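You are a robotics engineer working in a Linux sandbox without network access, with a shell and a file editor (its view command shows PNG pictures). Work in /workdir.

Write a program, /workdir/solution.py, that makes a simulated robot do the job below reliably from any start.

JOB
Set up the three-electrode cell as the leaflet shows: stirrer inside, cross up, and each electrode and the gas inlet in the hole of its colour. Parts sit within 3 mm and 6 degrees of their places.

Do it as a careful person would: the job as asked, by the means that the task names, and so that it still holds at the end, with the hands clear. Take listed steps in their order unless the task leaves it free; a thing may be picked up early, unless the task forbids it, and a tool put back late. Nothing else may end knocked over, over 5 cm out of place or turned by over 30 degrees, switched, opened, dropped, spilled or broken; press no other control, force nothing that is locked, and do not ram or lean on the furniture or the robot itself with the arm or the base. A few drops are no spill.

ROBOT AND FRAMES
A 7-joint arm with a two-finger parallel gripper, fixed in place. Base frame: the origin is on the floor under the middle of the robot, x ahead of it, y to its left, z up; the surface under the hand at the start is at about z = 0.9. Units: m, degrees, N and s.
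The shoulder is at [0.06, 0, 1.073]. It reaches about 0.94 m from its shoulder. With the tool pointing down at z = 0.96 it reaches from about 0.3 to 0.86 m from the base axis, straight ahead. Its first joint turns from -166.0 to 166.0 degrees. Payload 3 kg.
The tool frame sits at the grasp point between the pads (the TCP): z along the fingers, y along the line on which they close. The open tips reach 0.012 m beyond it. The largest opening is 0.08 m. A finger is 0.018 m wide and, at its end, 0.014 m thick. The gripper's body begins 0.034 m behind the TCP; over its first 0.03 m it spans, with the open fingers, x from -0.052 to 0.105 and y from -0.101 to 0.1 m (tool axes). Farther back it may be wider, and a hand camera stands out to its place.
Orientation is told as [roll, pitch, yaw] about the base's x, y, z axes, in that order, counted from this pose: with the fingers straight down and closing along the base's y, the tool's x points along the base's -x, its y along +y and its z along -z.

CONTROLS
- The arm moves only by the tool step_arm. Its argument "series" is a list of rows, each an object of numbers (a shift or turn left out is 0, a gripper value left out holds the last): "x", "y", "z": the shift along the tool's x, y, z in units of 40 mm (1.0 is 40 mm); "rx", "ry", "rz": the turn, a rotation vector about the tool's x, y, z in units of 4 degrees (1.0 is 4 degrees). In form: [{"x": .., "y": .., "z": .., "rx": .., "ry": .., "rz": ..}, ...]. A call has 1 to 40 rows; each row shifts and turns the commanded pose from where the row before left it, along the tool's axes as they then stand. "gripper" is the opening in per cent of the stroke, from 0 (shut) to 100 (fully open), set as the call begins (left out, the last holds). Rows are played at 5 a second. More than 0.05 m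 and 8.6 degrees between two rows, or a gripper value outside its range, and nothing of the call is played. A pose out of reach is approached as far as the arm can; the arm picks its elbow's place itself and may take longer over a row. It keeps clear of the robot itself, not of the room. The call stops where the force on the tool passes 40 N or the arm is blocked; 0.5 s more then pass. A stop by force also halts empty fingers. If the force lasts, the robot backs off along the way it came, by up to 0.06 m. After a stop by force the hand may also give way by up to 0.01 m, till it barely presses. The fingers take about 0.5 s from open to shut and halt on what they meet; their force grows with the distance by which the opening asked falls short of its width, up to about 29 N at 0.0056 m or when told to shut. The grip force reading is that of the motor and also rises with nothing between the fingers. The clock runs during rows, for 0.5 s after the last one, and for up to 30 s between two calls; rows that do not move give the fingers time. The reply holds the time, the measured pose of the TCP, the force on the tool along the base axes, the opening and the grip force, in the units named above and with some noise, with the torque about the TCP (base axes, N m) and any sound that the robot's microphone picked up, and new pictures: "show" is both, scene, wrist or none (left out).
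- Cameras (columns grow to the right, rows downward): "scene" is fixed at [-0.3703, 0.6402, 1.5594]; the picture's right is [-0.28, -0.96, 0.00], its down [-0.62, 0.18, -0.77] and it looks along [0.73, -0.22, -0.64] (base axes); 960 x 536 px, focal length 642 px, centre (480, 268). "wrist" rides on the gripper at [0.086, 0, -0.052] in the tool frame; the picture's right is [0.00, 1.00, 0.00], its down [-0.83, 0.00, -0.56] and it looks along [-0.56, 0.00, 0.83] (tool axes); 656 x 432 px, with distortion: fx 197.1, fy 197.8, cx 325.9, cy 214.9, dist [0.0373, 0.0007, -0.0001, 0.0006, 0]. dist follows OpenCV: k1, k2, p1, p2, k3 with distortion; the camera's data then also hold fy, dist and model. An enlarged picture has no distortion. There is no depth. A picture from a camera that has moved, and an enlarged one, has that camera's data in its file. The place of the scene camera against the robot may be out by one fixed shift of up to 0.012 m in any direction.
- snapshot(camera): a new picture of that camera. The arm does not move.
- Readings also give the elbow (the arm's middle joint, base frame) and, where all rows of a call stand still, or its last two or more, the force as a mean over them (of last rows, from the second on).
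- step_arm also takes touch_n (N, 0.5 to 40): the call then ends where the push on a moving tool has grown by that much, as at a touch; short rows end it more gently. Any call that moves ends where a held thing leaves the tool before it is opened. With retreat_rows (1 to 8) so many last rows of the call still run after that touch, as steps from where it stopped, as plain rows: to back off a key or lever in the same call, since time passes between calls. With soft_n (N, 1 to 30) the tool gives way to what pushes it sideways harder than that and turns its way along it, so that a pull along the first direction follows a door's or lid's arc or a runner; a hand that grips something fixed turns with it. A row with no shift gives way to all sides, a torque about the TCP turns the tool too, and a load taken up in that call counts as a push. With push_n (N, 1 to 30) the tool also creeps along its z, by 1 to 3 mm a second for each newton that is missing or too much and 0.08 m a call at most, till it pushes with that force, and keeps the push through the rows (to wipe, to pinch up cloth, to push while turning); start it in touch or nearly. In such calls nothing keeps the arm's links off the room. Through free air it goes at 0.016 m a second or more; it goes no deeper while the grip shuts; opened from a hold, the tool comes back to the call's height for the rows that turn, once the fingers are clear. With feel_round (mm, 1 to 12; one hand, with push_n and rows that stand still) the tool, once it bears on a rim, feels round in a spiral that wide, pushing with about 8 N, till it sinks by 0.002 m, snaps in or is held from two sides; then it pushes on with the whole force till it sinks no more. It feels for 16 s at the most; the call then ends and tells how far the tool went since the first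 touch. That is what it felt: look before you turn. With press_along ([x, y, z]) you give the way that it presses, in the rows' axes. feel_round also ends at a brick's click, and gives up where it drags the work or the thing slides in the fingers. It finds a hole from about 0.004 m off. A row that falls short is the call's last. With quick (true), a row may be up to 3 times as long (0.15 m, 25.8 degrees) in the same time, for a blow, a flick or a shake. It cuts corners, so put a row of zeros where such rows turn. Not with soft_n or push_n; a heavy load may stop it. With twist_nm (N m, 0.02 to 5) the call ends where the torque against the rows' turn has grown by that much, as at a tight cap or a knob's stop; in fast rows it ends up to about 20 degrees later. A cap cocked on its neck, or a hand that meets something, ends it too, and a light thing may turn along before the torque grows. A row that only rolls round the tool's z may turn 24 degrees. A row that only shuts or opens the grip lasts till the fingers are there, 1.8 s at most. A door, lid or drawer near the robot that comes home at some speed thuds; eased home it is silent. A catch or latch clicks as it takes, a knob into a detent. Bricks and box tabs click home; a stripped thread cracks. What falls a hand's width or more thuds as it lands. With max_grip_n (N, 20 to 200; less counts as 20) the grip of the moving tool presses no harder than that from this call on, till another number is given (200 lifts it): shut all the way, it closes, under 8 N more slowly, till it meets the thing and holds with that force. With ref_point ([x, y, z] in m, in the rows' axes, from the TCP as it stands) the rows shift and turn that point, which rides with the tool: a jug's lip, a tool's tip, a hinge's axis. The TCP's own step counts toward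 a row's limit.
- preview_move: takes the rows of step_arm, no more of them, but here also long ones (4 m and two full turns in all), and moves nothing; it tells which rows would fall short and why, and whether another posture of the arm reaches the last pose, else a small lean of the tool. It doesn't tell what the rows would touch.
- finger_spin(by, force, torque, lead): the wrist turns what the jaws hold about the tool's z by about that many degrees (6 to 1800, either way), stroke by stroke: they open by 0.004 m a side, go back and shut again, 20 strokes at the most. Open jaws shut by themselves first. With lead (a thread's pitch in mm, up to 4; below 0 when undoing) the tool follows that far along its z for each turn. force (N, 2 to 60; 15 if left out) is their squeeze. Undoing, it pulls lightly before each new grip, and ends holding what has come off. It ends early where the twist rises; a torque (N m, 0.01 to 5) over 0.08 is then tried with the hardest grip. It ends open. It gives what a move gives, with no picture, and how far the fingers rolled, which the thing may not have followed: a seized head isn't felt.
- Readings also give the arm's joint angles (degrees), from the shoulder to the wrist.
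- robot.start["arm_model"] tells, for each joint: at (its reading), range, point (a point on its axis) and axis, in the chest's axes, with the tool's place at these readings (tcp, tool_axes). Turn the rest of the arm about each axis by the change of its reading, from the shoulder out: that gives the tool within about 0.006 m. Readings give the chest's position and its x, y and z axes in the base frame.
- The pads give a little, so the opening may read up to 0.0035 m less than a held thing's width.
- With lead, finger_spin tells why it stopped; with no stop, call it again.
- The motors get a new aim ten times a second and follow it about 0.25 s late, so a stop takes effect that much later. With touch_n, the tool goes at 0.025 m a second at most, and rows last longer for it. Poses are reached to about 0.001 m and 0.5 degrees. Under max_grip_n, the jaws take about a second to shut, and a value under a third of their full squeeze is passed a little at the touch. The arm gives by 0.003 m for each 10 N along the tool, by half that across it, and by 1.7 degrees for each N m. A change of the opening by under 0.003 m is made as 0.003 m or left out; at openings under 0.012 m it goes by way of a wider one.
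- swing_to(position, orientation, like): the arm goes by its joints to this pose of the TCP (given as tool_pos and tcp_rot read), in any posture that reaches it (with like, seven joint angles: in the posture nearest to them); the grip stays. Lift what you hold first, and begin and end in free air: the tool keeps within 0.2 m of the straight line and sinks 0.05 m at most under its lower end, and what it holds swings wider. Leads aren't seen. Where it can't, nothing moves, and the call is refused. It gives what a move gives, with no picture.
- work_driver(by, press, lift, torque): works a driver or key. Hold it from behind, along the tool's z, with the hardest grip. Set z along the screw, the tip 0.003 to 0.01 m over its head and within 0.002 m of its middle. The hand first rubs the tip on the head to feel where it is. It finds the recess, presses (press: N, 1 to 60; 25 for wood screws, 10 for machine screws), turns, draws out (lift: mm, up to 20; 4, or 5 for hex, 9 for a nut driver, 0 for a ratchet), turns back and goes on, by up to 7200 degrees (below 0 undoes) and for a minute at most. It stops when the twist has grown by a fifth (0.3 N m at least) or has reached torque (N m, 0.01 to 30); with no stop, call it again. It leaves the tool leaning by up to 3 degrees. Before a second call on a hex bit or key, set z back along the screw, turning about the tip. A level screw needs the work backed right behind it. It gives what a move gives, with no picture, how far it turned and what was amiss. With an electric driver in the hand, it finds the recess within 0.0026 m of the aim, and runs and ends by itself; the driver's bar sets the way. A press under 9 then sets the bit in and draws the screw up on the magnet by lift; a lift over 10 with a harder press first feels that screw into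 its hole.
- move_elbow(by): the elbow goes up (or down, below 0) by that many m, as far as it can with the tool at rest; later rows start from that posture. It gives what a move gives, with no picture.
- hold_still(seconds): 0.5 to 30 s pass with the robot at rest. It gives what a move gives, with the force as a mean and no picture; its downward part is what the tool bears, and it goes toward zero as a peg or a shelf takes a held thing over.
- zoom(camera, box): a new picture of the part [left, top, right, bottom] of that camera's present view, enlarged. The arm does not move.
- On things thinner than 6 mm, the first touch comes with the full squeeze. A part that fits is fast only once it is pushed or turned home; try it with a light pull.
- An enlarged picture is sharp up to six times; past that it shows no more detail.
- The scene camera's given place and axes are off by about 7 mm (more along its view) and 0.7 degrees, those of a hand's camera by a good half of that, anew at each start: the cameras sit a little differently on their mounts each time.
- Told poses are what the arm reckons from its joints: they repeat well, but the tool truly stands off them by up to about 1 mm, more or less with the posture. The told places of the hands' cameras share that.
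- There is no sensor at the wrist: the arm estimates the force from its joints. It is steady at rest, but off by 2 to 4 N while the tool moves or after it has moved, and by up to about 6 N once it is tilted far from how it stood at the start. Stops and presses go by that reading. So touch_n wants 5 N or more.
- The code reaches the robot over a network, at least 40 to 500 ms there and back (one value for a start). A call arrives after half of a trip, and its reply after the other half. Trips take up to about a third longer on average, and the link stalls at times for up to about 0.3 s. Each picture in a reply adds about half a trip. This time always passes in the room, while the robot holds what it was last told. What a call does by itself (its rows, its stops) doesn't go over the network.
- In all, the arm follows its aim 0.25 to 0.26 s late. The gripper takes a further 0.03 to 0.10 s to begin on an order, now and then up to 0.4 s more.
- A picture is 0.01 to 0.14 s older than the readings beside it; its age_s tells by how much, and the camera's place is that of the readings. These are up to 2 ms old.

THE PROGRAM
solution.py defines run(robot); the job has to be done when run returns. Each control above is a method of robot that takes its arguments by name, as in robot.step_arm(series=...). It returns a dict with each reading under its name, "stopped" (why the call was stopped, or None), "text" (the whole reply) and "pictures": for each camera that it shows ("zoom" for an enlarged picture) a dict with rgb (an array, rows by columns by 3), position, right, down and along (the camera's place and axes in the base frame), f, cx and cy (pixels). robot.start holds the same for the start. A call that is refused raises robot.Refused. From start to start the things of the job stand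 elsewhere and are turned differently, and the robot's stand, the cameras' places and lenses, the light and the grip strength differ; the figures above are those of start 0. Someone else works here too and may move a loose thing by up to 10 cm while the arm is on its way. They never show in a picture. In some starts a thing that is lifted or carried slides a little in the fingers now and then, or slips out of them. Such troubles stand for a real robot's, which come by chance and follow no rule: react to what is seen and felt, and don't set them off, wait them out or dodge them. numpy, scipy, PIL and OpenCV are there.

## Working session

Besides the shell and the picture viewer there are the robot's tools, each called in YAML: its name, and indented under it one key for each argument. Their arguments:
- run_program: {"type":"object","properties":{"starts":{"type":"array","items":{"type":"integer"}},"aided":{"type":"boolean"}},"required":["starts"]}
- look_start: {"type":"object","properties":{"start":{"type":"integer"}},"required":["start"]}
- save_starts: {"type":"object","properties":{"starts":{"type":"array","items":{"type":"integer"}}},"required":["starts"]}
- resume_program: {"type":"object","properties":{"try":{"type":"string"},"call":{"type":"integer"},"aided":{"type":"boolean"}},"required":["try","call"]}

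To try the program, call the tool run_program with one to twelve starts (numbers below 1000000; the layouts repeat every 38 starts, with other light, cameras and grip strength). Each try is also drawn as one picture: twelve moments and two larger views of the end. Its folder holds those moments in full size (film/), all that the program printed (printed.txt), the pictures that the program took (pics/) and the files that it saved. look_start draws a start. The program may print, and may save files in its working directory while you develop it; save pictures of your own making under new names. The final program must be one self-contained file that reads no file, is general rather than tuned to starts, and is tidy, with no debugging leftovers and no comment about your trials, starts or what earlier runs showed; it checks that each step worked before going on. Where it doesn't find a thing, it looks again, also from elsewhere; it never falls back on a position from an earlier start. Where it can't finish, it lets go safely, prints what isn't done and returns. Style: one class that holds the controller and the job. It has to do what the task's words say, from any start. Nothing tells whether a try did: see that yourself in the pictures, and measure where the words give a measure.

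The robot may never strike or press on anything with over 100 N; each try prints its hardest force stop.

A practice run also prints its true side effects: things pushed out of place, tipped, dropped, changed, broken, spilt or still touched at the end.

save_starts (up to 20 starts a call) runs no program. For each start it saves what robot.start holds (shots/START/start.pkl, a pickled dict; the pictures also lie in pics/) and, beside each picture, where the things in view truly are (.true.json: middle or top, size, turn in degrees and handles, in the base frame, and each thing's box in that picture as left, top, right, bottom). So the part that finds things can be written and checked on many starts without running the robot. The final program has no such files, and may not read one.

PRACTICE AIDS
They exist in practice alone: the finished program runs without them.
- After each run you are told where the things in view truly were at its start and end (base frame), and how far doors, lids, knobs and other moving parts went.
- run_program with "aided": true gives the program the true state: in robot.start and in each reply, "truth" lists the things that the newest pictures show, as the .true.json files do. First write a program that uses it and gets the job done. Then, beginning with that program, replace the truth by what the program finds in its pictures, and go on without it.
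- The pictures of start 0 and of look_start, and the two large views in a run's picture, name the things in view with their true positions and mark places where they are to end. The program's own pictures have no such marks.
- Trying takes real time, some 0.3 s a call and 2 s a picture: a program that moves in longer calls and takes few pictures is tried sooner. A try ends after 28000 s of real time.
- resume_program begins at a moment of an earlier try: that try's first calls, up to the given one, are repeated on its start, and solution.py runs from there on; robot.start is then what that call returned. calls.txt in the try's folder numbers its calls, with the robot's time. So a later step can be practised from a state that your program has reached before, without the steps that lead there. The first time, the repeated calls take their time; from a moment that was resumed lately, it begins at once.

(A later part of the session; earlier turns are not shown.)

View /tmp/m.png

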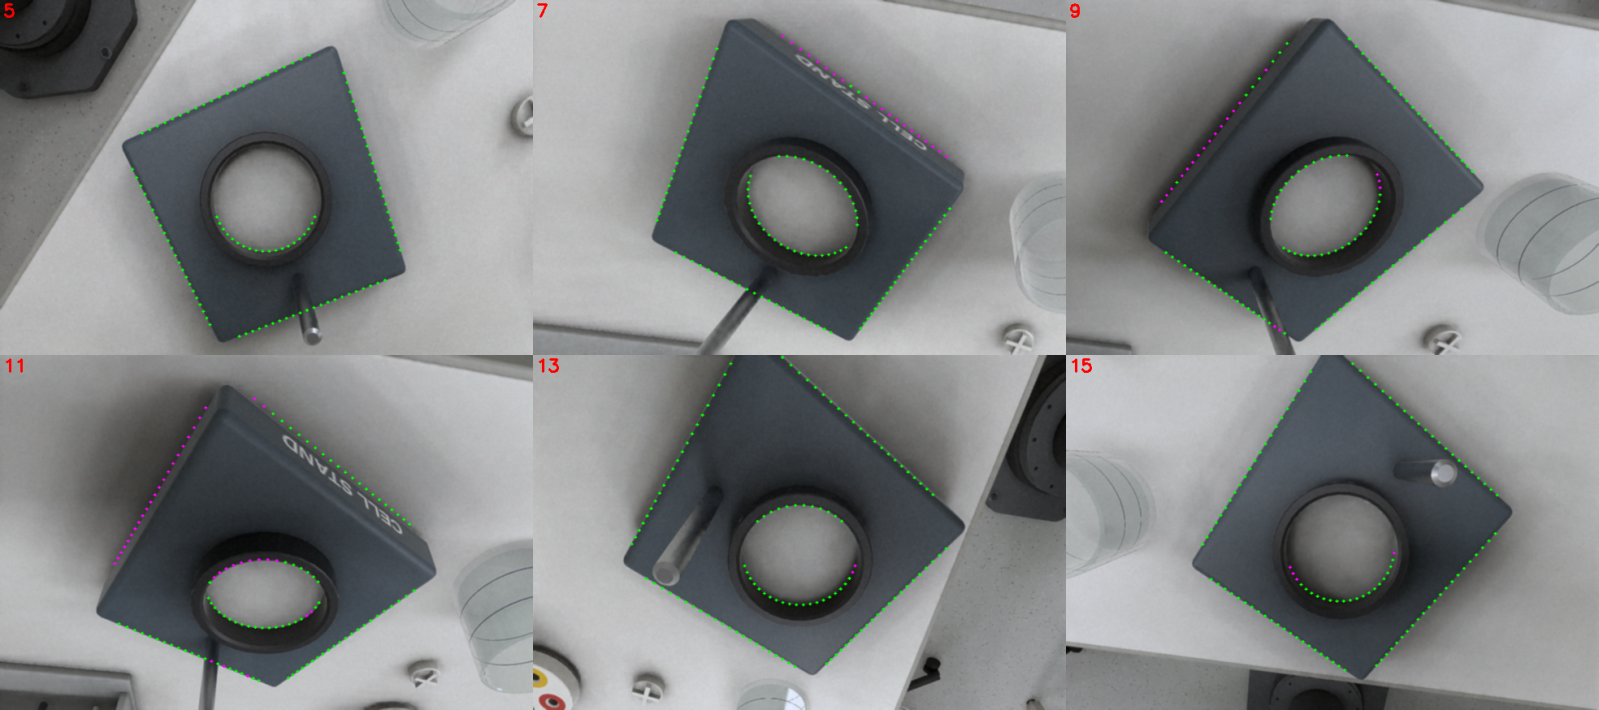

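```bash
cd /workdir/dev; ls; cat mk.sh; cat a_head.py b_init.py
```

```text
a_head.py
b_init.py
base.py
bundle.py
c_see.py
core.py
d_move.py
e1.py
e2.py
e3.py
e4.py
e5.py
e6.py
e7.py
e_job.py
ed.py
lg.sh
m1.py
m2.py
m3.py
m4.py
m5.py
meas.py
mk.sh
mont.py
off.py
ov.py
p1.pkl
p2.pkl
p5.pkl
z_debug.py
zm.sh
#!/bin/bash
cd /workdir/dev; cat a_head.py b_init.py d_move.py c_see.py e_job.py > core.py
if [ "$1" = final ]; then cp core.py ../solution.py; else cat core.py z_debug.py $1 > ../solution.py; fi
python3 -m pyflakes core.py 2>/dev/null; python3 -c "import ast;ast.parse(open('/workdir/solution.py').read())"; wc -l core.py
"""Sets up the three-electrode cell as the leaflet shows.

Lengths are in mm and angles in degrees; a pose is a 4 x 4 matrix. Every thing is found and measured
with the wrist camera, by fitting the outlines of its known shape to the edges in the pictures.
"""
import itertools

import cv2
import numpy as np
from numpy.linalg import inv, norm
from scipy.ndimage import gaussian_filter1d, uniform_filter1d
from scipy.optimize import minimize
from scipy.spatial.transform import Rotation

BENCH_Z = 900.0
SHOULDER = np.array([60.0, 0.0, 1073.0])
FINGERS_DOWN = np.diag([-1.0, 1.0, -1.0, 1.0])

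# Frames: the stand's lies under the middle of its ring with y towards the rod, the lid's under its
# plug with y towards the tab, an electrode's under its cap, the leaflet's in its printed face.
RING_FLOOR, GLASS_FLOOR, LID_SEAT, LID_TOP, HOLDER_TOP = 30.0, 4.0, 83.0, 19.0, 60.0
HOLES = {"yellow": (12, 12), "blue": (-12, 12), "red": (12, -12), "green": (-12, -12)}
STEPS = ("glass", "stirrer", "lid", *HOLES)
TITLES = {"yellow": "gas inlet", "blue": "reference electrode", "red": "counter electrode",
          "green": "working electrode"}

# Solids as (half width, half depth, corner radius, y of the middle, lowest z, highest z).
ELECTRODE = ((0, 0, 6, 0, 0, 24), (0, 0, 2.5, 0, 24, 34), (0, 0, 3, 0, -46, 0))
SOLIDS = {
    "stand": ((62, 65, 0, 7, 0, 28), (0, 0, 35.2, 0, 28, 44), (0, 0, 4, 50, 28, 114)),
    "glass": ((0, 0, 29, 0, 0, 60),),
    "stirrer": ((0, 0, 11, 0, 0, 13),),
    "lid": ((0, 0, 29.5, 0, 0, 19), (8.5, 15, 0, 44, 7, 19)),
    "holder": ((88, 34, 0, 0, 0, 10), (84, 17, 0, 0, 0, 60)),
    "leaflet": ((214, 156, 0, 152, -200, 5),),
    **{colour: ELECTRODE for colour in HOLES},
}

# Brightness of the leaflet's face in squares of 20 mm, from its top row down.
LEAFLET_LEAN = 62.0
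LEAFLET_PRINT = (
    "878887777878899999999", "899987899778998789988", "999988999889987889888",
    "999899977998778998799", "985689966886666897699", "955538766675665786668",
    "843368655775776665568", "998798987886666788788", "788887888889999877778",
    "998898988989769844546", "998899966988557833535", "997788866885443634535",
    "966568655573334734535", "865578655688757833335", "887788877778888777777",
)

# For each kind of outline, the mix of red, green and blue that is higher on its left side.
MIXES = {
    "light": (1 / 3, 1 / 3, 1 / 3), "dark": (-1 / 3, -1 / 3, -1 / 3),
    "either": (1 / 3, 1 / 3, 1 / 3), "line": (1 / 3, 1 / 3, 1 / 3),
    "red": (1, -0.5, -0.5), "green": (-0.7, 1, -0.3), "blue": (-0.7, -0.3, 1), "yellow": (0.6, 0.4, -1),
}
HUES = {"red": 0, "yellow": 46, "green": 135, "blue": 220}


def frame(place=(0, 0, 0), yaw=0.0, turn=(0, 0, 0)):
    """The pose at a place, turned by yaw about z and then by the rotation vector turn."""
    pose = np.eye(4)
    spin = Rotation.from_rotvec([turn, (0, 0, yaw)], degrees=True).as_matrix()
    pose[:3, :3], pose[:3, 3] = spin[0] @ spin[1], place
    return pose


def apply(pose, points):
    return np.asarray(points, float) @ pose[:3, :3].T + pose[:3, 3]


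def shifted(pose, shift):
    return frame(shift) @ pose


def turn_of(pose):
    return Rotation.from_matrix(pose[:3, :3]).as_rotvec(degrees=True)


def bearing(vector):
    return float(np.degrees(np.arctan2(vector[1], vector[0])))


def heading(angle):
    return np.array([np.cos(np.radians(angle)), np.sin(np.radians(angle)), 0.0])


def lean_of(pose):
    return float(np.degrees(np.arccos(np.clip(pose[2, 2], -1, 1))))


def arc(radius, z, first=0.0, last=360.0, middle=(0, 0), count=48):
    angles = np.radians(first + (last - first) * (np.arange(count) + 0.5) / count)
    return np.c_[radius * np.cos(angles), radius * np.sin(angles), 0 * angles] + (*middle, z)


def line(start, end, count=16):
    return np.linspace(np.array(start, float), np.array(end, float), count)


def skin(x, y, z, pitch):
    """Points all over the surface of the box with these ranges."""
    ticks = [np.linspace(low, high, int(np.ceil((high - low) / pitch)) + 1) for low, high in (x, y, z)]
    points = np.stack(np.meshgrid(*ticks), axis=-1).reshape(-1, 3)
    return points[((points == points.min(0)) | (points == points.max(0))).any(1)]


LEAST_SHARE = {"stand": 0.5, "glass": 0.42, "stirrer": 0.6, "lid": 0.5, "cap": 0.5}

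# For each part: height of the finger tips in its frame, its width between the pads, the opening
# before the grip, the opening that lets it go, and how far above its place it first meets anything.
GRIPS = {
    "glass": (38.0, 57.4, 80, 72, 15),
    "stirrer": (9.8, 15.4, 30, 18.6, 32),
    "lid": (8.5, 58.4, 80, 70, 25),
    **{colour: (4.0, 11.2, 30, 20, 46) for colour in HOLES},
}
STIRRER_FALL = 29.0
HOVER = 70.0
TOUCH_N = 7.0


class CellBuilder:
    """The controller of the arm and the job of setting up the cell."""

    def __init__(self, robot):
        self.robot = robot
        self.tool, self.gap = np.eye(4), 80.0
        self.read(robot.start)
        self.lens = robot.start["pictures"]["wrist"]
        camera = np.eye(4)
        axes = np.column_stack([self.lens[axis] for axis in ("right", "down", "along")])
        camera[:3, :3] = Rotation.from_matrix(axes).as_matrix()
        camera[:3, 3] = 1000 * np.array(self.lens["position"])
        self.mount = inv(self.tool) @ camera
        self.finger = np.concatenate([skin((-9, 9), (0, 14), (-6, 12), 4.5),
                                      skin((-10, 10), (3, 20), (-15, -8), 7),
                                      skin((-10.5, 10.5), (3, 27), (-34, -20), 7)])
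        self.body = np.concatenate([skin((-22, 22), (-101, 101), (-50, -34), 9),
                                    skin((-32, 32), (-103, 103), (-100, -58), 22),
                                    skin((-52, -28), (-20, 20), (-83, -46), 12),
                                    skin((75, 111), (-14, 14), (-82, -46), 10),
                                    *(arc(radius, z, count=20) for radius, z in
                                      ((90, -115), (90, -150), (50, -200), (50, -250), (50, -295)))])
        self.white = None
        self.bench = BENCH_Z
        self.poses, self.overview = {}, []
        self.held, self.in_hand, self.held_width = None, None, 0.0
        self.done = []
```

```bash
cd /workdir/dev; cat d_move.py
```

```text
    # ------------------------------------------------------------------ room and reach

    def hand_points(self, gap):
        finger = self.finger + (0, gap / 2, 0)
        return np.concatenate([finger, finger * (1, -1, 1), self.body])

    @staticmethod
    def thing_points(name):
        points = []
        for wide, deep, radius, middle, low, high in SOLIDS[name]:
            points.append(skin((-wide, wide), (middle - deep, middle + deep), (low, high), 6) if wide else
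                          np.concatenate([arc(radius, z, count=int(6 + radius)) for z in
                                          np.linspace(low, high, 2 + int((high - low) / 10))]))
        return np.concatenate(points)

    def distances(self, points, skip=()):
        """How far each point is from the known things."""
        least = np.full(len(points), np.inf)
        for name, pose in self.poses.items():
            if name not in skip:
                x, y, z = apply(inv(pose), points).T
                for wide, deep, radius, middle, low, high in SOLIDS[name]:
                    side = np.hypot(np.maximum(abs(x) - wide, 0), np.maximum(abs(y - middle) - deep, 0)) - radius
                    level = np.maximum(low - z, z - high)
                    least = np.minimum(least, np.hypot(np.maximum(side, 0), np.maximum(level, 0)))
        return least

    @staticmethod
    def wrist(tool):
        """Where the arm's wrist joint stands for a pose of the tool."""
        flange = tool[:3, 3] - 207 * tool[:3, 2]
        outward = heading(bearing(flange - SHOULDER))
        outward -= tool[:3, 2] * (outward @ tool[:3, 2])
        return flange - 88 * outward / norm(outward)

    def room(self, tool, gap, skip=(), load=None):
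        """The least distance of the hand, the wrist and any load (points) from the known things."""
        points = self.hand_points(gap) if load is None else np.concatenate([self.hand_points(gap), load])
        points = apply(tool, points)
        wrist = self.wrist(tool)
        forearm = wrist + np.outer((0, 0.15, 0.3), SHOULDER + (0, 0, 250) - wrist)
        over_bench = points[2 * len(self.finger):, 2].min() - self.bench - (8 if load is None else 0)
        distances = self.distances(np.concatenate([points, forearm]), skip)
        return min(distances[:-3].min(), distances[-3:].min() - 75, over_bench)

    @staticmethod
    def posture(tool):
        """The tool's tilt from straight down (a rotation vector) and its yaw, as the wrist counts it."""
        axis = np.cross((0, 0, -1), tool[:3, 2])
        tilt = axis * np.degrees(np.arccos(np.clip(-tool[2, 2], -1, 1))) / max(norm(axis), 1e-9)
        azimuth = bearing(tool[:3, 3] - SHOULDER)
        yaw = bearing(-(frame(turn=-tilt) @ tool)[:3, 0])
        return tilt, azimuth + (yaw - azimuth + 134) % 360 - 134

    def roll(self, tool):
        """The yaw of the hand against the arm: at 0 the camera is on the robot's side."""
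        return self.posture(tool)[1] - bearing(tool[:3, 3] - SHOULDER)

    def in_reach(self, tool):
        return (330 < norm(self.wrist(tool) - SHOULDER) < 708 and norm(tool[:2, 3] - SHOULDER[:2]) > 280
                and -95 < self.roll(tool) < 187)

    def between(self, start, end, pace, turn=7.0):
        """Poses from after start up to end, no more than pace and turn apart."""
        (tilt_a, yaw_a), (tilt_b, yaw_b) = self.posture(start), self.posture(end)
        way = end[:3, 3] - start[:3, 3]
        count = int(max(norm(way) / pace, (abs(yaw_b - yaw_a) + norm(tilt_b - tilt_a)) / turn)) + 1
        return [frame(start[:3, 3] + way * share, yaw_a + (yaw_b - yaw_a) * share,
                      tilt_a + (tilt_b - tilt_a) * share) @ FINGERS_DOWN
                for share in np.arange(1, count + 1) / count]

    def route(self, goal):
        """Corners of the lowest way to a goal that keeps well clear of things."""
        load = None if self.held is None else apply(self.in_hand, self.thing_points(self.held))

        def raised(tool, z, back):
            inward = -heading(bearing(tool[:3, 3] - SHOULDER))
            tool = shifted(tool, inward * back + (0, 0, max(z - tool[2, 3], 0)))
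            for _ in range(25):
                if norm(self.wrist(tool) - SHOULDER) > 708:
                    tool = shifted(tool, inward * 10)
            return tool

        wanted = min(20.0, *(self.room(tool, self.gap, load=load) - 1.5 for tool in (self.tool, goal)))
        best, best_room = None, 0.5
        for z, back in itertools.product((0, 1010, 1050, 1090, 1130, 1180, 1250), (0, 70)):
            corners = [raised(self.tool, z, back), raised(goal, z, back), goal]
            least = np.inf
            for start, end in zip([self.tool, *corners], corners):
                for tool in self.between(start, end, 12, 6):
                    if least > best_room:
                        near_end = min(norm(tool[:2, 3] - other[:2, 3]) for other in (self.tool, goal))
                        room = self.room(tool, self.gap, load=load)
                        least = min(least, room - min(near_end / 4, 20 - wanted))
            if least >= max(wanted, 0.5):
                return corners
            if least > best_room:
                best, best_room = corners, least
        if best is None:
            raise RuntimeError("no clear way for the arm")
        return best

    # ------------------------------------------------------------------ moving

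    def read(self, reply):
        self.tool = np.eye(4)
        self.tool[:3, :3] = Rotation.from_euler("xyz", reply["tcp_rot"], degrees=True).as_matrix()
        self.tool[:3, 3] = 1000 * np.array(reply["tool_pos"])
        self.tool = self.tool @ FINGERS_DOWN
        self.gap = 1000 * reply["grip_width"]
        return reply

    def rows(self, path):
        rows = []
        for start, end in zip([self.tool, *path], path):
            step = inv(start) @ end
            values = (*(step[:3, 3] / 40), *(turn_of(step) / 4))
            rows.append(dict(zip(("x", "y", "z", "rx", "ry", "rz"), map(float, values))))
        return rows

    def play(self, rows, **options):
        """Plays rows; returns whether the arm was stopped. Raises if a held thing has left the hand."""
        for first in range(0, len(rows), 40):
            reply = self.read(self.robot.step_arm(series=rows[first:first + 40], **options))
            if self.held and self.gap < self.held_width - 3:
                name, self.held = self.held, None
                self.poses[name] = self.tool @ self.in_hand
                raise RuntimeError(f"the {TITLES.get(name, name)} slipped out of the fingers")
            if reply["stopped"]:
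                return True
        return False

    def glide(self, corners, pace, **options):
        """Moves in straight lines through the corners; returns whether the arm was stopped."""
        path = []
        for start, end in zip([self.tool, *corners], corners):
            if norm(end - start) > 1e-6:
                path += self.between(start, end, pace) + [end]
        return self.play(self.rows(path or corners), **options)

    def travel(self, goal):
        stopped = self.glide(self.route(goal), 30 if self.held else 42)
        if stopped or norm(self.tool[:3, 3] - goal[:3, 3]) > 8:
            raise RuntimeError("the arm did not get where it was sent")

    def feel(self, goal, stages, lead=(0, 0, 0), pace=5.0):
        """Shifts the tool towards a goal, up to a touch; returns how far it is still off.

        It stops at each of the stages (shifts from the goal) to work off its error, which it
        counts at the leading point of the tool frame.
        """
        for stage in stages:
            way = apply(goal, lead) + stage - apply(self.tool, lead)
            if self.glide([shifted(self.tool, way)], pace, touch_n=TOUCH_N):
                break
        return norm(apply(goal, lead) - apply(self.tool, lead))

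    def set_gap(self, gap):
        self.play([{"z": 0.0}] * 4, gripper=float(gap / 0.8))

    def withdraw(self, by):
        """Goes straight up, or back along the fingers where that is out of reach."""
        up = shifted(self.tool, (0, 0, by))
        self.glide([up if self.in_reach(up) else self.tool @ frame((0, 0, -by))], 12)
```

```bash
cd /workdir/dev; cat c_see.py
```

```text
    # ------------------------------------------------------------------ pictures

    def picture(self, low=(0, 0), high=(1, 1)):
        """An undistorted view of a part of the wrist camera's field, given in shares of it."""
        size = np.array(self.lens["rgb"].shape[1::-1], float)
        box = [float(value) for value in (*(size * low), *(size * high))]
        return self.develop(self.robot.zoom(camera="wrist", box=box)["pictures"]["zoom"])

    def picture_of(self, pose, half, low, high):
        """An enlarged view that takes in a cylinder round the z axis of a pose."""
        points = np.concatenate([arc(half, z, count=12) for z in (low, high)])
        rays = apply(inv(self.tool @ self.mount) @ pose, points)
        rays = rays[:, :2] / np.maximum(rays[:, 2:], 1.0)
        rays *= 1 + self.lens["dist"][0] * np.minimum((rays ** 2).sum(1, keepdims=True), 4)
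        pixels = rays * self.lens["f"] + (self.lens["cx"], self.lens["cy"])
        shares = np.clip(pixels / self.lens["rgb"].shape[1::-1], 0, 1)
        span = np.clip(1.08 * np.ptp(shares, axis=0).max(), 0.2, 1)
        corner = np.clip((shares.min(0) + shares.max(0) - span) / 2, 0, 1 - span)
        return self.picture(corner, corner + span)

    def develop(self, shot):
        """Turns a picture into a view, in whose colours the bench is about (1, 1, 1)."""
        rgb = cv2.GaussianBlur(np.asarray(shot["rgb"], np.float32), (0, 0), 0.8)
        if self.white is None:
            grey = rgb.mean(2)
            self.white = np.median(rgb[grey >= np.percentile(grey, 60)], axis=0)
        rgb /= self.white
        rgb /= np.percentile(rgb.mean(2), 88)
        lens = np.array([[shot["f"], 0, shot["cx"] - 0.5], [0, shot["f"], shot["cy"] - 0.5], [0, 0, 1]])
        free = np.ones(rgb.shape[:2], np.float32)
        hand = apply(inv(self.mount), self.hand_points(self.gap))
        for point in hand[(hand[:, 2] > 25) & (norm(hand[:, :2], axis=1) < 3 * hand[:, 2])]:
            middle = (lens @ point / point[2])[:2].astype(int)
            cv2.circle(free, tuple(middle.tolist()), int(4.5 * shot["f"] / point[2]), 0, -1)
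        return {"rgb": rgb, "free": free, "lens": lens, "tool": self.tool.copy()}

    def eye(self, view):
        return (view["tool"] @ self.mount)[:3, 3]

    def project(self, view, points, mount=None):
        camera = view["tool"] @ (self.mount if mount is None else mount)
        rays = (points - camera[:3, 3]) @ camera[:3, :3] @ view["lens"].T
        return rays[..., :2] / np.maximum(rays[..., 2:], 1.0)

    def top_view(self, view, z, middle, half, step=1.0):
        """The level z as seen from above (x to the right, y downward), and where it is in view."""
        size = (int(2 * half / step) + 1,) * 2
        camera = view["tool"] @ self.mount
        corner = np.array([middle[0] - half, middle[1] - half, z]) - camera[:3, 3]
        warp = view["lens"] @ camera[:3, :3].T @ np.c_[(step, 0, 0), (0, step, 0), corner]
        shrink = step * view["lens"][0, 0] / norm(corner + (half, half, 0))
        source = cv2.GaussianBlur(view["rgb"], (0, 0), max(shrink / 2.5, 0.1))
        flags = cv2.WARP_INVERSE_MAP | cv2.INTER_LINEAR
        return (cv2.warpPerspective(source, warp, size, flags=flags, borderMode=cv2.BORDER_REPLICATE),
                cv2.warpPerspective(view["free"], warp, size, flags=flags) > 0.99)

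    # ------------------------------------------------------------------ fitting shapes to edges

    @staticmethod
    def outlines(name, eye):
        """The outlines of a thing, in its own frame, as (kind, points[, which of them show])."""
        near = bearing(eye)

        def sides(kind, radius, low, high):
            swing = np.degrees(np.arccos(min(radius / max(norm(eye[:2]), 1e-6), 1.0)))
            right, left = radius * heading(near + swing), radius * heading(near - swing)
            return [(kind, line(right + (0, 0, low), right + (0, 0, high))),
                    (kind, line(left + (0, 0, high), left + (0, 0, low)))]

        def through(points, radius, z):
            crossing = points + (eye - points) * (z - points[:, 2:]) / (eye[2] - points[:, 2:])
            return norm(crossing[:, :2], axis=1) < radius

        if name == "stand":
            floor, lip = arc(29.4, RING_FLOOR), arc(29.4, 42.3)
            found = [("light", floor, through(floor, 28.5, 42.3)),
                     ("light", lip, through(lip, 28.5, RING_FLOOR))]
            corners = np.array([(61.6, -57.5, 0), (61.6, 71.6, 0), (-61.6, 71.6, 0), (-61.6, -57.5, 0)])
            for start, end in zip(corners, np.roll(corners, -1, axis=0)):
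                facing = np.cross(end - start, eye - start)[2] < 0
                found.append(("dark", line(start, end, 28)[3:-3] + (0, 0, 3.0 if facing else 27.7)))
            return found
        if name == "glass":
            return [("line", arc(29, 22)), ("line", arc(29, 40)),
                    ("either", arc(29, 60, near + 90, near + 270, count=24)),
                    ("either", arc(26.4, 60, near - 70, near + 70, count=20)),
                    ("either", arc(29, 0, near - 70, near + 70, count=20)), *sides("either", 29, 4, 56)]
        if name == "stirrer":
            rib = (line((3.5, -1.5, 13), (9, -1.5, 13), 6), line((9, 1.5, 13), (3.5, 1.5, 13), 6))
            found = [("light", apply(frame(yaw=yaw), side)) for yaw in range(0, 360, 90) for side in rib]
            return found + [("light", arc(10.8, 9, near - 70, near + 70, count=14))]
        if name == "held stirrer":
            return [("either", arc(11, 0, near - 75, near + 75, count=24)), *sides("either", 11, 1, 8),
                    ("either", arc(11, 8.6, near - 60, near + 60, count=16))]
        if name == "lid":
            found = [(colour, arc(8.9, LID_TOP, middle=hole, count=32)) for colour, hole in HOLES.items()]
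            return found
        return [*sides(name, 6, 2, 22), (name, arc(6, 0, near - 70, near + 70, count=12)),
                (name, arc(5.6, 23.6, near + 105, near + 255, count=12))]

    def edges(self, view, name, pose, mount, reach):
        """For points along a thing's outlines: the edge found across each, within reach of it."""
        eye = apply(inv(pose), (view["tool"] @ mount)[:3, 3])
        width = max(reach * view["lens"][0, 0] / norm(eye), 2.5)
        pitch = max(0.5, width / 16)
        steps = np.arange(-int(width / pitch) - 5, int(width / pitch) + 6) * pitch
        found = []
        for kind, points, *shows in self.outlines(name, eye):
            pixels = self.project(view, apply(pose, points), mount)
            along = np.gradient(pixels, axis=0)
            left = along[:, ::-1] * (1, -1) / (norm(along, axis=1, keepdims=True) + 1e-9)
            grid = np.float32(pixels[:, None] + left[:, None] * steps[:, None])
            strip = cv2.remap(view["rgb"], grid[..., 0], grid[..., 1], cv2.INTER_LINEAR,
                              borderMode=cv2.BORDER_REPLICATE) @ np.array(MIXES[kind])
            strip = gaussian_filter1d(uniform_filter1d(strip, 3, axis=0), 0.8, axis=1)
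            if kind == "line":
                strength = (strip[:, :-8] + strip[:, 8:]) / 2 - strip[:, 4:-4]
            else:
                strength = strip[:, 5:-3] - strip[:, 3:-5]
                strength = np.abs(strength) if kind == "either" else strength
            offsets = steps[4:-4]
            best = (strength / (1 + (offsets / width) ** 2))[:, 1:-1].argmax(1) + 1
            before, peak, after = (strength[np.arange(len(best)), best + k] for k in (-1, 0, 1))
            bend = np.minimum(before - 2 * peak + after, -1e-9)
            offset = offsets[best] + pitch * np.clip((before - after) / bend / 2, -1, 1)
            keep = ((pixels > 2) & (pixels < np.array(view["free"].shape[::-1]) - 3)).all(1)
            keep &= shows[0] if shows else True
            found.append(np.c_[points, left, pixels + left * offset[:, None], offset, peak > 0.004][keep])
        return np.concatenate(found), width

    def fit(self, name, pose, views, spread, reach=4.0, axes=None, mount_spread=(0,) * 6):
        """Moves a pose, by about spread in the given axes, till the outlines lie on the edges.

        Returns the pose, the share of the outlines that found an edge in the poorest view, and the
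        camera's mount, which moves too if it is given a spread.
        """
        pivot = np.eye(4) if axes is None else axes.copy()
        pivot[:3, 3] = apply(pose, (0, 0, SOLIDS[name.split()[-1]][0][5] / 2))
        local = inv(pivot) @ pose
        spread = np.array([*spread, *mount_spread], float)
        basis = np.diag(spread)[:, spread > 0]

        def moved(state):
            change = basis @ state
            return (pivot @ frame(change[:3], turn=change[3:6]) @ local,
                    self.mount @ frame(change[6:9], turn=change[9:]))

        def misses(state, marks):
            now, mount = moved(state)
            return np.concatenate([((self.project(view, apply(now, m[:, :3]), mount) - m[:, 5:7])
                                    * m[:, 3:5]).sum(1) for view, m in zip(views, marks)])

        state, unit = np.zeros(basis.shape[1]), np.eye(basis.shape[1])
        for span in np.geomspace(reach, 0.6, 5):
            marks, widths = zip(*(self.edges(view, name, *moved(state), span) for view in views))
            sharp = np.concatenate([m[:, 8] for m in marks])
            scale = np.concatenate([np.full(len(m), width / 5) for m, width in zip(marks, widths)])
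            miss = misses(state, marks)
            slopes = np.stack([(misses(state + 0.01 * d, marks) - miss) / 0.01 for d in unit], axis=1)
            step = np.zeros(len(state))
            for softness in (4, 2, 1, 1):
                weight = sharp / (1 + ((miss + slopes @ step) / scale / softness) ** 2) / (2 * scale) ** 2
                step = -np.linalg.solve(slopes.T @ (slopes * weight[:, None]) + unit,
                                        slopes.T @ (weight * miss) + state)
            state += step
        shares = []
        for view in views:
            marks, width = self.edges(view, name, *moved(state), 1.6)
            hits = (np.abs(marks[:, 7]) < max(0.8, width / 5)) & (marks[:, 8] > 0)
            shares.append(hits.sum() / max(len(hits), 40))
        pose, mount = moved(state)
        return pose, min(shares), mount

    # ------------------------------------------------------------------ searching pictures

    @staticmethod
    def peaks(score, middle, half, floor, apart):
        """Place and index of the best maxima of a map that is laid out like a top view."""
        score, step = np.array(score, np.float32), 2 * half / (len(score) - 1)
        for _ in range(12):
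            _, highest, _, (column, row) = cv2.minMaxLoc(score)
            if highest < floor:
                return
            yield np.array([column, row]) * step + middle[:2] - half, (row, column)
            cv2.circle(score, (column, row), int(apart / step), -1.0, -1)

    def blobs(self, view, z, middle, half, colour):
        """Middles of the patches of a colour that are about the size of a cap or a ring."""
        rgb, seen = self.top_view(view, z, middle, half)
        hue, saturation, value = cv2.split(cv2.cvtColor(rgb, cv2.COLOR_RGB2HSV))
        mask = (np.abs((hue - HUES[colour] + 180) % 360 - 180) < (35 if colour == "green" else 18))
        mask &= seen & (saturation > (0.48 if colour == "blue" else 0.36)) & (saturation * value > 0.09)
        _, _, stats, middles = cv2.connectedComponentsWithStats(np.uint8(mask))
        return [place + middle[:2] - half for place, area in zip(middles[1:], stats[1:, 4]) if 50 < area < 900]

    def guess_stand(self, view, z, middle, half):
        rgb, seen = self.top_view(view, z + 28, middle, half + 100, 2.0)
        dark = np.float32((rgb.mean(2) < 0.47) & seen)
        radius = np.hypot(*np.mgrid[-100:101:2, -100:101:2])
        plate, around = (radius > 37) & (radius < 55), (radius > 90) & (radius < 100)
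        score = cv2.filter2D(dark, -1, plate / plate.sum() - 0.5 * around / around.sum())[50:-50, 50:-50]
        for place, (row, column) in self.peaks(cv2.GaussianBlur(score, (0, 0), 2), middle, half, 0.55, 50):
            rim = arc(73, 0)[:, :2]
            corners = dark[tuple(np.int32(rim[:, ::-1] / 2 + (row + 50, column + 50)).T)]
            yaw = np.angle((corners * (rim @ (1, 1j)) ** 4).sum(), deg=True) / 4 + 45
            for quarter in range(0, 360, 90):
                yield frame((*place, z), yaw + quarter)

    def guess_glass(self, view, z, middle, half):
        x, y = np.mgrid[-33:34, -33:34][::-1]
        score = 0.0
        for height, radius in ((0, 29), (22, 29), (40, 29), (60, 29), (60, 26.4)):
            rgb, seen = self.top_view(view, z + height, middle, half + 33)
            grey = cv2.GaussianBlur(rgb.mean(2), (0, 0), 0.6)
            gx, gy = (cv2.Sobel(grey, -1, *order, scale=1 / 8) for order in ((1, 0), (0, 1)))
            power, cosine, sine = (cv2.GaussianBlur(part, (0, 0), 1.0)
                                   for part in (gx * gx + gy * gy, gx * gx - gy * gy, 2 * gx * gy))
            ring = np.exp(-(np.hypot(x, y) - radius) ** 2 / 2 + 2j * np.arctan2(y, x))
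            ring /= np.abs(ring).sum()
            match = sum(cv2.filter2D(part * seen / (power + 0.005 ** 2), -1, kernel)
                        for part, kernel in ((cosine, ring.real), (sine, ring.imag)))
            score = score + match[33:-33, 33:-33] / 5
        for place, _ in self.peaks(score, middle, half, 0.22, 20):
            yield frame((*place, z))

    def guess_stirrer(self, view, z, middle, half):
        rgb, seen = self.top_view(view, z + 13, middle, half + 12, 0.75)
        grey, yaws, scores = rgb.mean(2), range(0, 90, 15), []
        x, y = 0.75 * np.mgrid[-16:17, -16:17][::-1]
        disc = np.float32(np.hypot(x, y) < 9.5)
        disc /= disc.sum()
        variance = cv2.filter2D(grey * grey, -1, disc) - cv2.filter2D(grey, -1, disc) ** 2
        for yaw in yaws:
            turned = (x + 1j * y) * np.exp(-1j * np.radians(yaw))
            cross = np.clip(2.5 - np.minimum(abs(turned.real), abs(turned.imag)), 0, 1.5)
            cross -= (cross * disc).sum()
            scores.append(cv2.filter2D(grey, -1, cross * disc / np.sqrt((cross ** 2 * disc).sum())))
        score = (np.max(scores, axis=0) * seen / np.sqrt(np.abs(variance) + 0.02 ** 2))[16:-16, 16:-16]
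        for place, (row, column) in self.peaks(np.float32(score), middle, half, 0.45, 12):
            yield frame((*place, z), yaws[np.argmax([s[row + 16, column + 16] for s in scores])])

    def guess_lid(self, view, z, middle, half):
        rings = [(complex(*HOLES[colour]), complex(*place)) for colour in HOLES
                 for place in self.blobs(view, z + LID_TOP, middle, half + 28, colour)]
        found = []
        for (hole_a, ring_a), (hole_b, ring_b) in itertools.combinations(rings, 2):
            turn = (ring_a - ring_b) / (hole_a - hole_b) if hole_a != hole_b else 0
            origin = ring_a - turn * hole_a
            support = sum(abs(origin + turn * hole - ring) < 5 for hole, ring in rings)
            if 0.8 < abs(turn) < 1.25 and support >= 3 and all(abs(origin - old) > 10 for old in found):
                found.append(origin)
                yield frame((origin.real, origin.imag, z), np.angle(turn, deg=True))

    def guesses(self, name, view, z, middle, half):
        """Rough poses of a thing whose origin lies at about z, within half of a middle."""
        if name in HOLES:
            return [frame((*place, z)) for place in self.blobs(view, z + 12, middle, half + 20, name)]
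        return list(getattr(self, "guess_" + name)(view, z, middle, half))

    def plausible(self, name, pose, view):
        """False for the leaflet's drawings, for what it hides and for a place that is taken."""
        place = apply(pose, (0, 0, SOLIDS[name][0][5] / 2))
        if "leaflet" in self.poses:
            far, near = apply(inv(self.poses["leaflet"]), [place, self.eye(view)])
            crossing = near + (far - near) * near[2] / (near[2] - far[2])
            if far[2] < 6 and abs(crossing[0]) < 210 and crossing[1] < 305:
                return False
        return norm(place[:2] - SHOULDER[:2]) < 1020

    def spot(self, name, views, z, middle, half):
        """The pose of a thing in whichever of the views shows it best, or None."""
        best, best_share = None, LEAST_SHARE.get(name, LEAST_SHARE["cap"])
        spread = (6, 6, 0, 0, 0, 10 if name in ("stand", "lid", "stirrer") else 0)
        for view in views:
            for guess in self.guesses(name, view, z, np.asarray(middle, float), half):
                if self.plausible(name, guess, view):
                    tilt = np.array((0, 0, 4, 4, 4, 0)) * (name == "lid")
                    pose, share, _ = self.fit(name, guess, [view], spread + tilt, 9 if name == "stand" else 3)
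                    if share > best_share:
                        best, best_share = pose, share
        return best

    def spot_leaflet(self, view, middle):
        """The leaflet's pose, from where its print matches the view best, or None."""
        shades = np.array([[float(digit) for digit in row] for row in LEAFLET_PRINT]).ravel()
        x, y = np.meshgrid(np.arange(-200, 201, 20), np.arange(290, 0, -20))
        face = apply(frame(turn=(LEAFLET_LEAN, 0, 0)), np.c_[x.ravel(), y.ravel(), 0 * x.ravel()])
        grey = cv2.GaussianBlur(view["rgb"].mean(2), (0, 0), 3)
        layers = np.dstack([grey, view["free"]])

        def match(places, yaw):
            feet = np.c_[places, np.full(len(places), self.bench)]
            pixels = np.float32(self.project(view, apply(frame(yaw=yaw), face) + feet[:, None]))
            seen, weight = cv2.split(cv2.remap(layers, pixels[..., 0], pixels[..., 1], cv2.INTER_LINEAR))
            total = weight.sum(1, keepdims=True) + 1e-6
            a, b = (part - (part * weight).sum(1, keepdims=True) / total for part in (seen, shades))
            alike = (a * b * weight).sum(1) / np.sqrt((a * a * weight).sum(1) * (b * b * weight).sum(1) + 1e-6)
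            return alike * np.minimum(total[:, 0] / 180, 1)

        places = middle[:2] + np.mgrid[-330:331:15, -330:331:15].reshape(2, -1).T
        yaws = bearing(middle - SHOULDER) - 90 + np.arange(-70, 71, 5)
        scores = np.array([match(places, yaw) for yaw in yaws])
        row, column = np.unravel_index(scores.argmax(), scores.shape)
        first = np.array([*places[column], yaws[row]])
        result = minimize(lambda v: -match(v[None, :2], v[2])[0], first, method="Nelder-Mead",
                          options={"initial_simplex": first + np.r_[np.zeros((1, 3)), np.diag((8, 8, 3))],
                                   "xatol": 0.3})
        if -result.fun < 0.65:
            return None
        return frame((*result.x[:2], self.bench), result.x[2]) @ frame(turn=(LEAFLET_LEAN, 0, 0))
```

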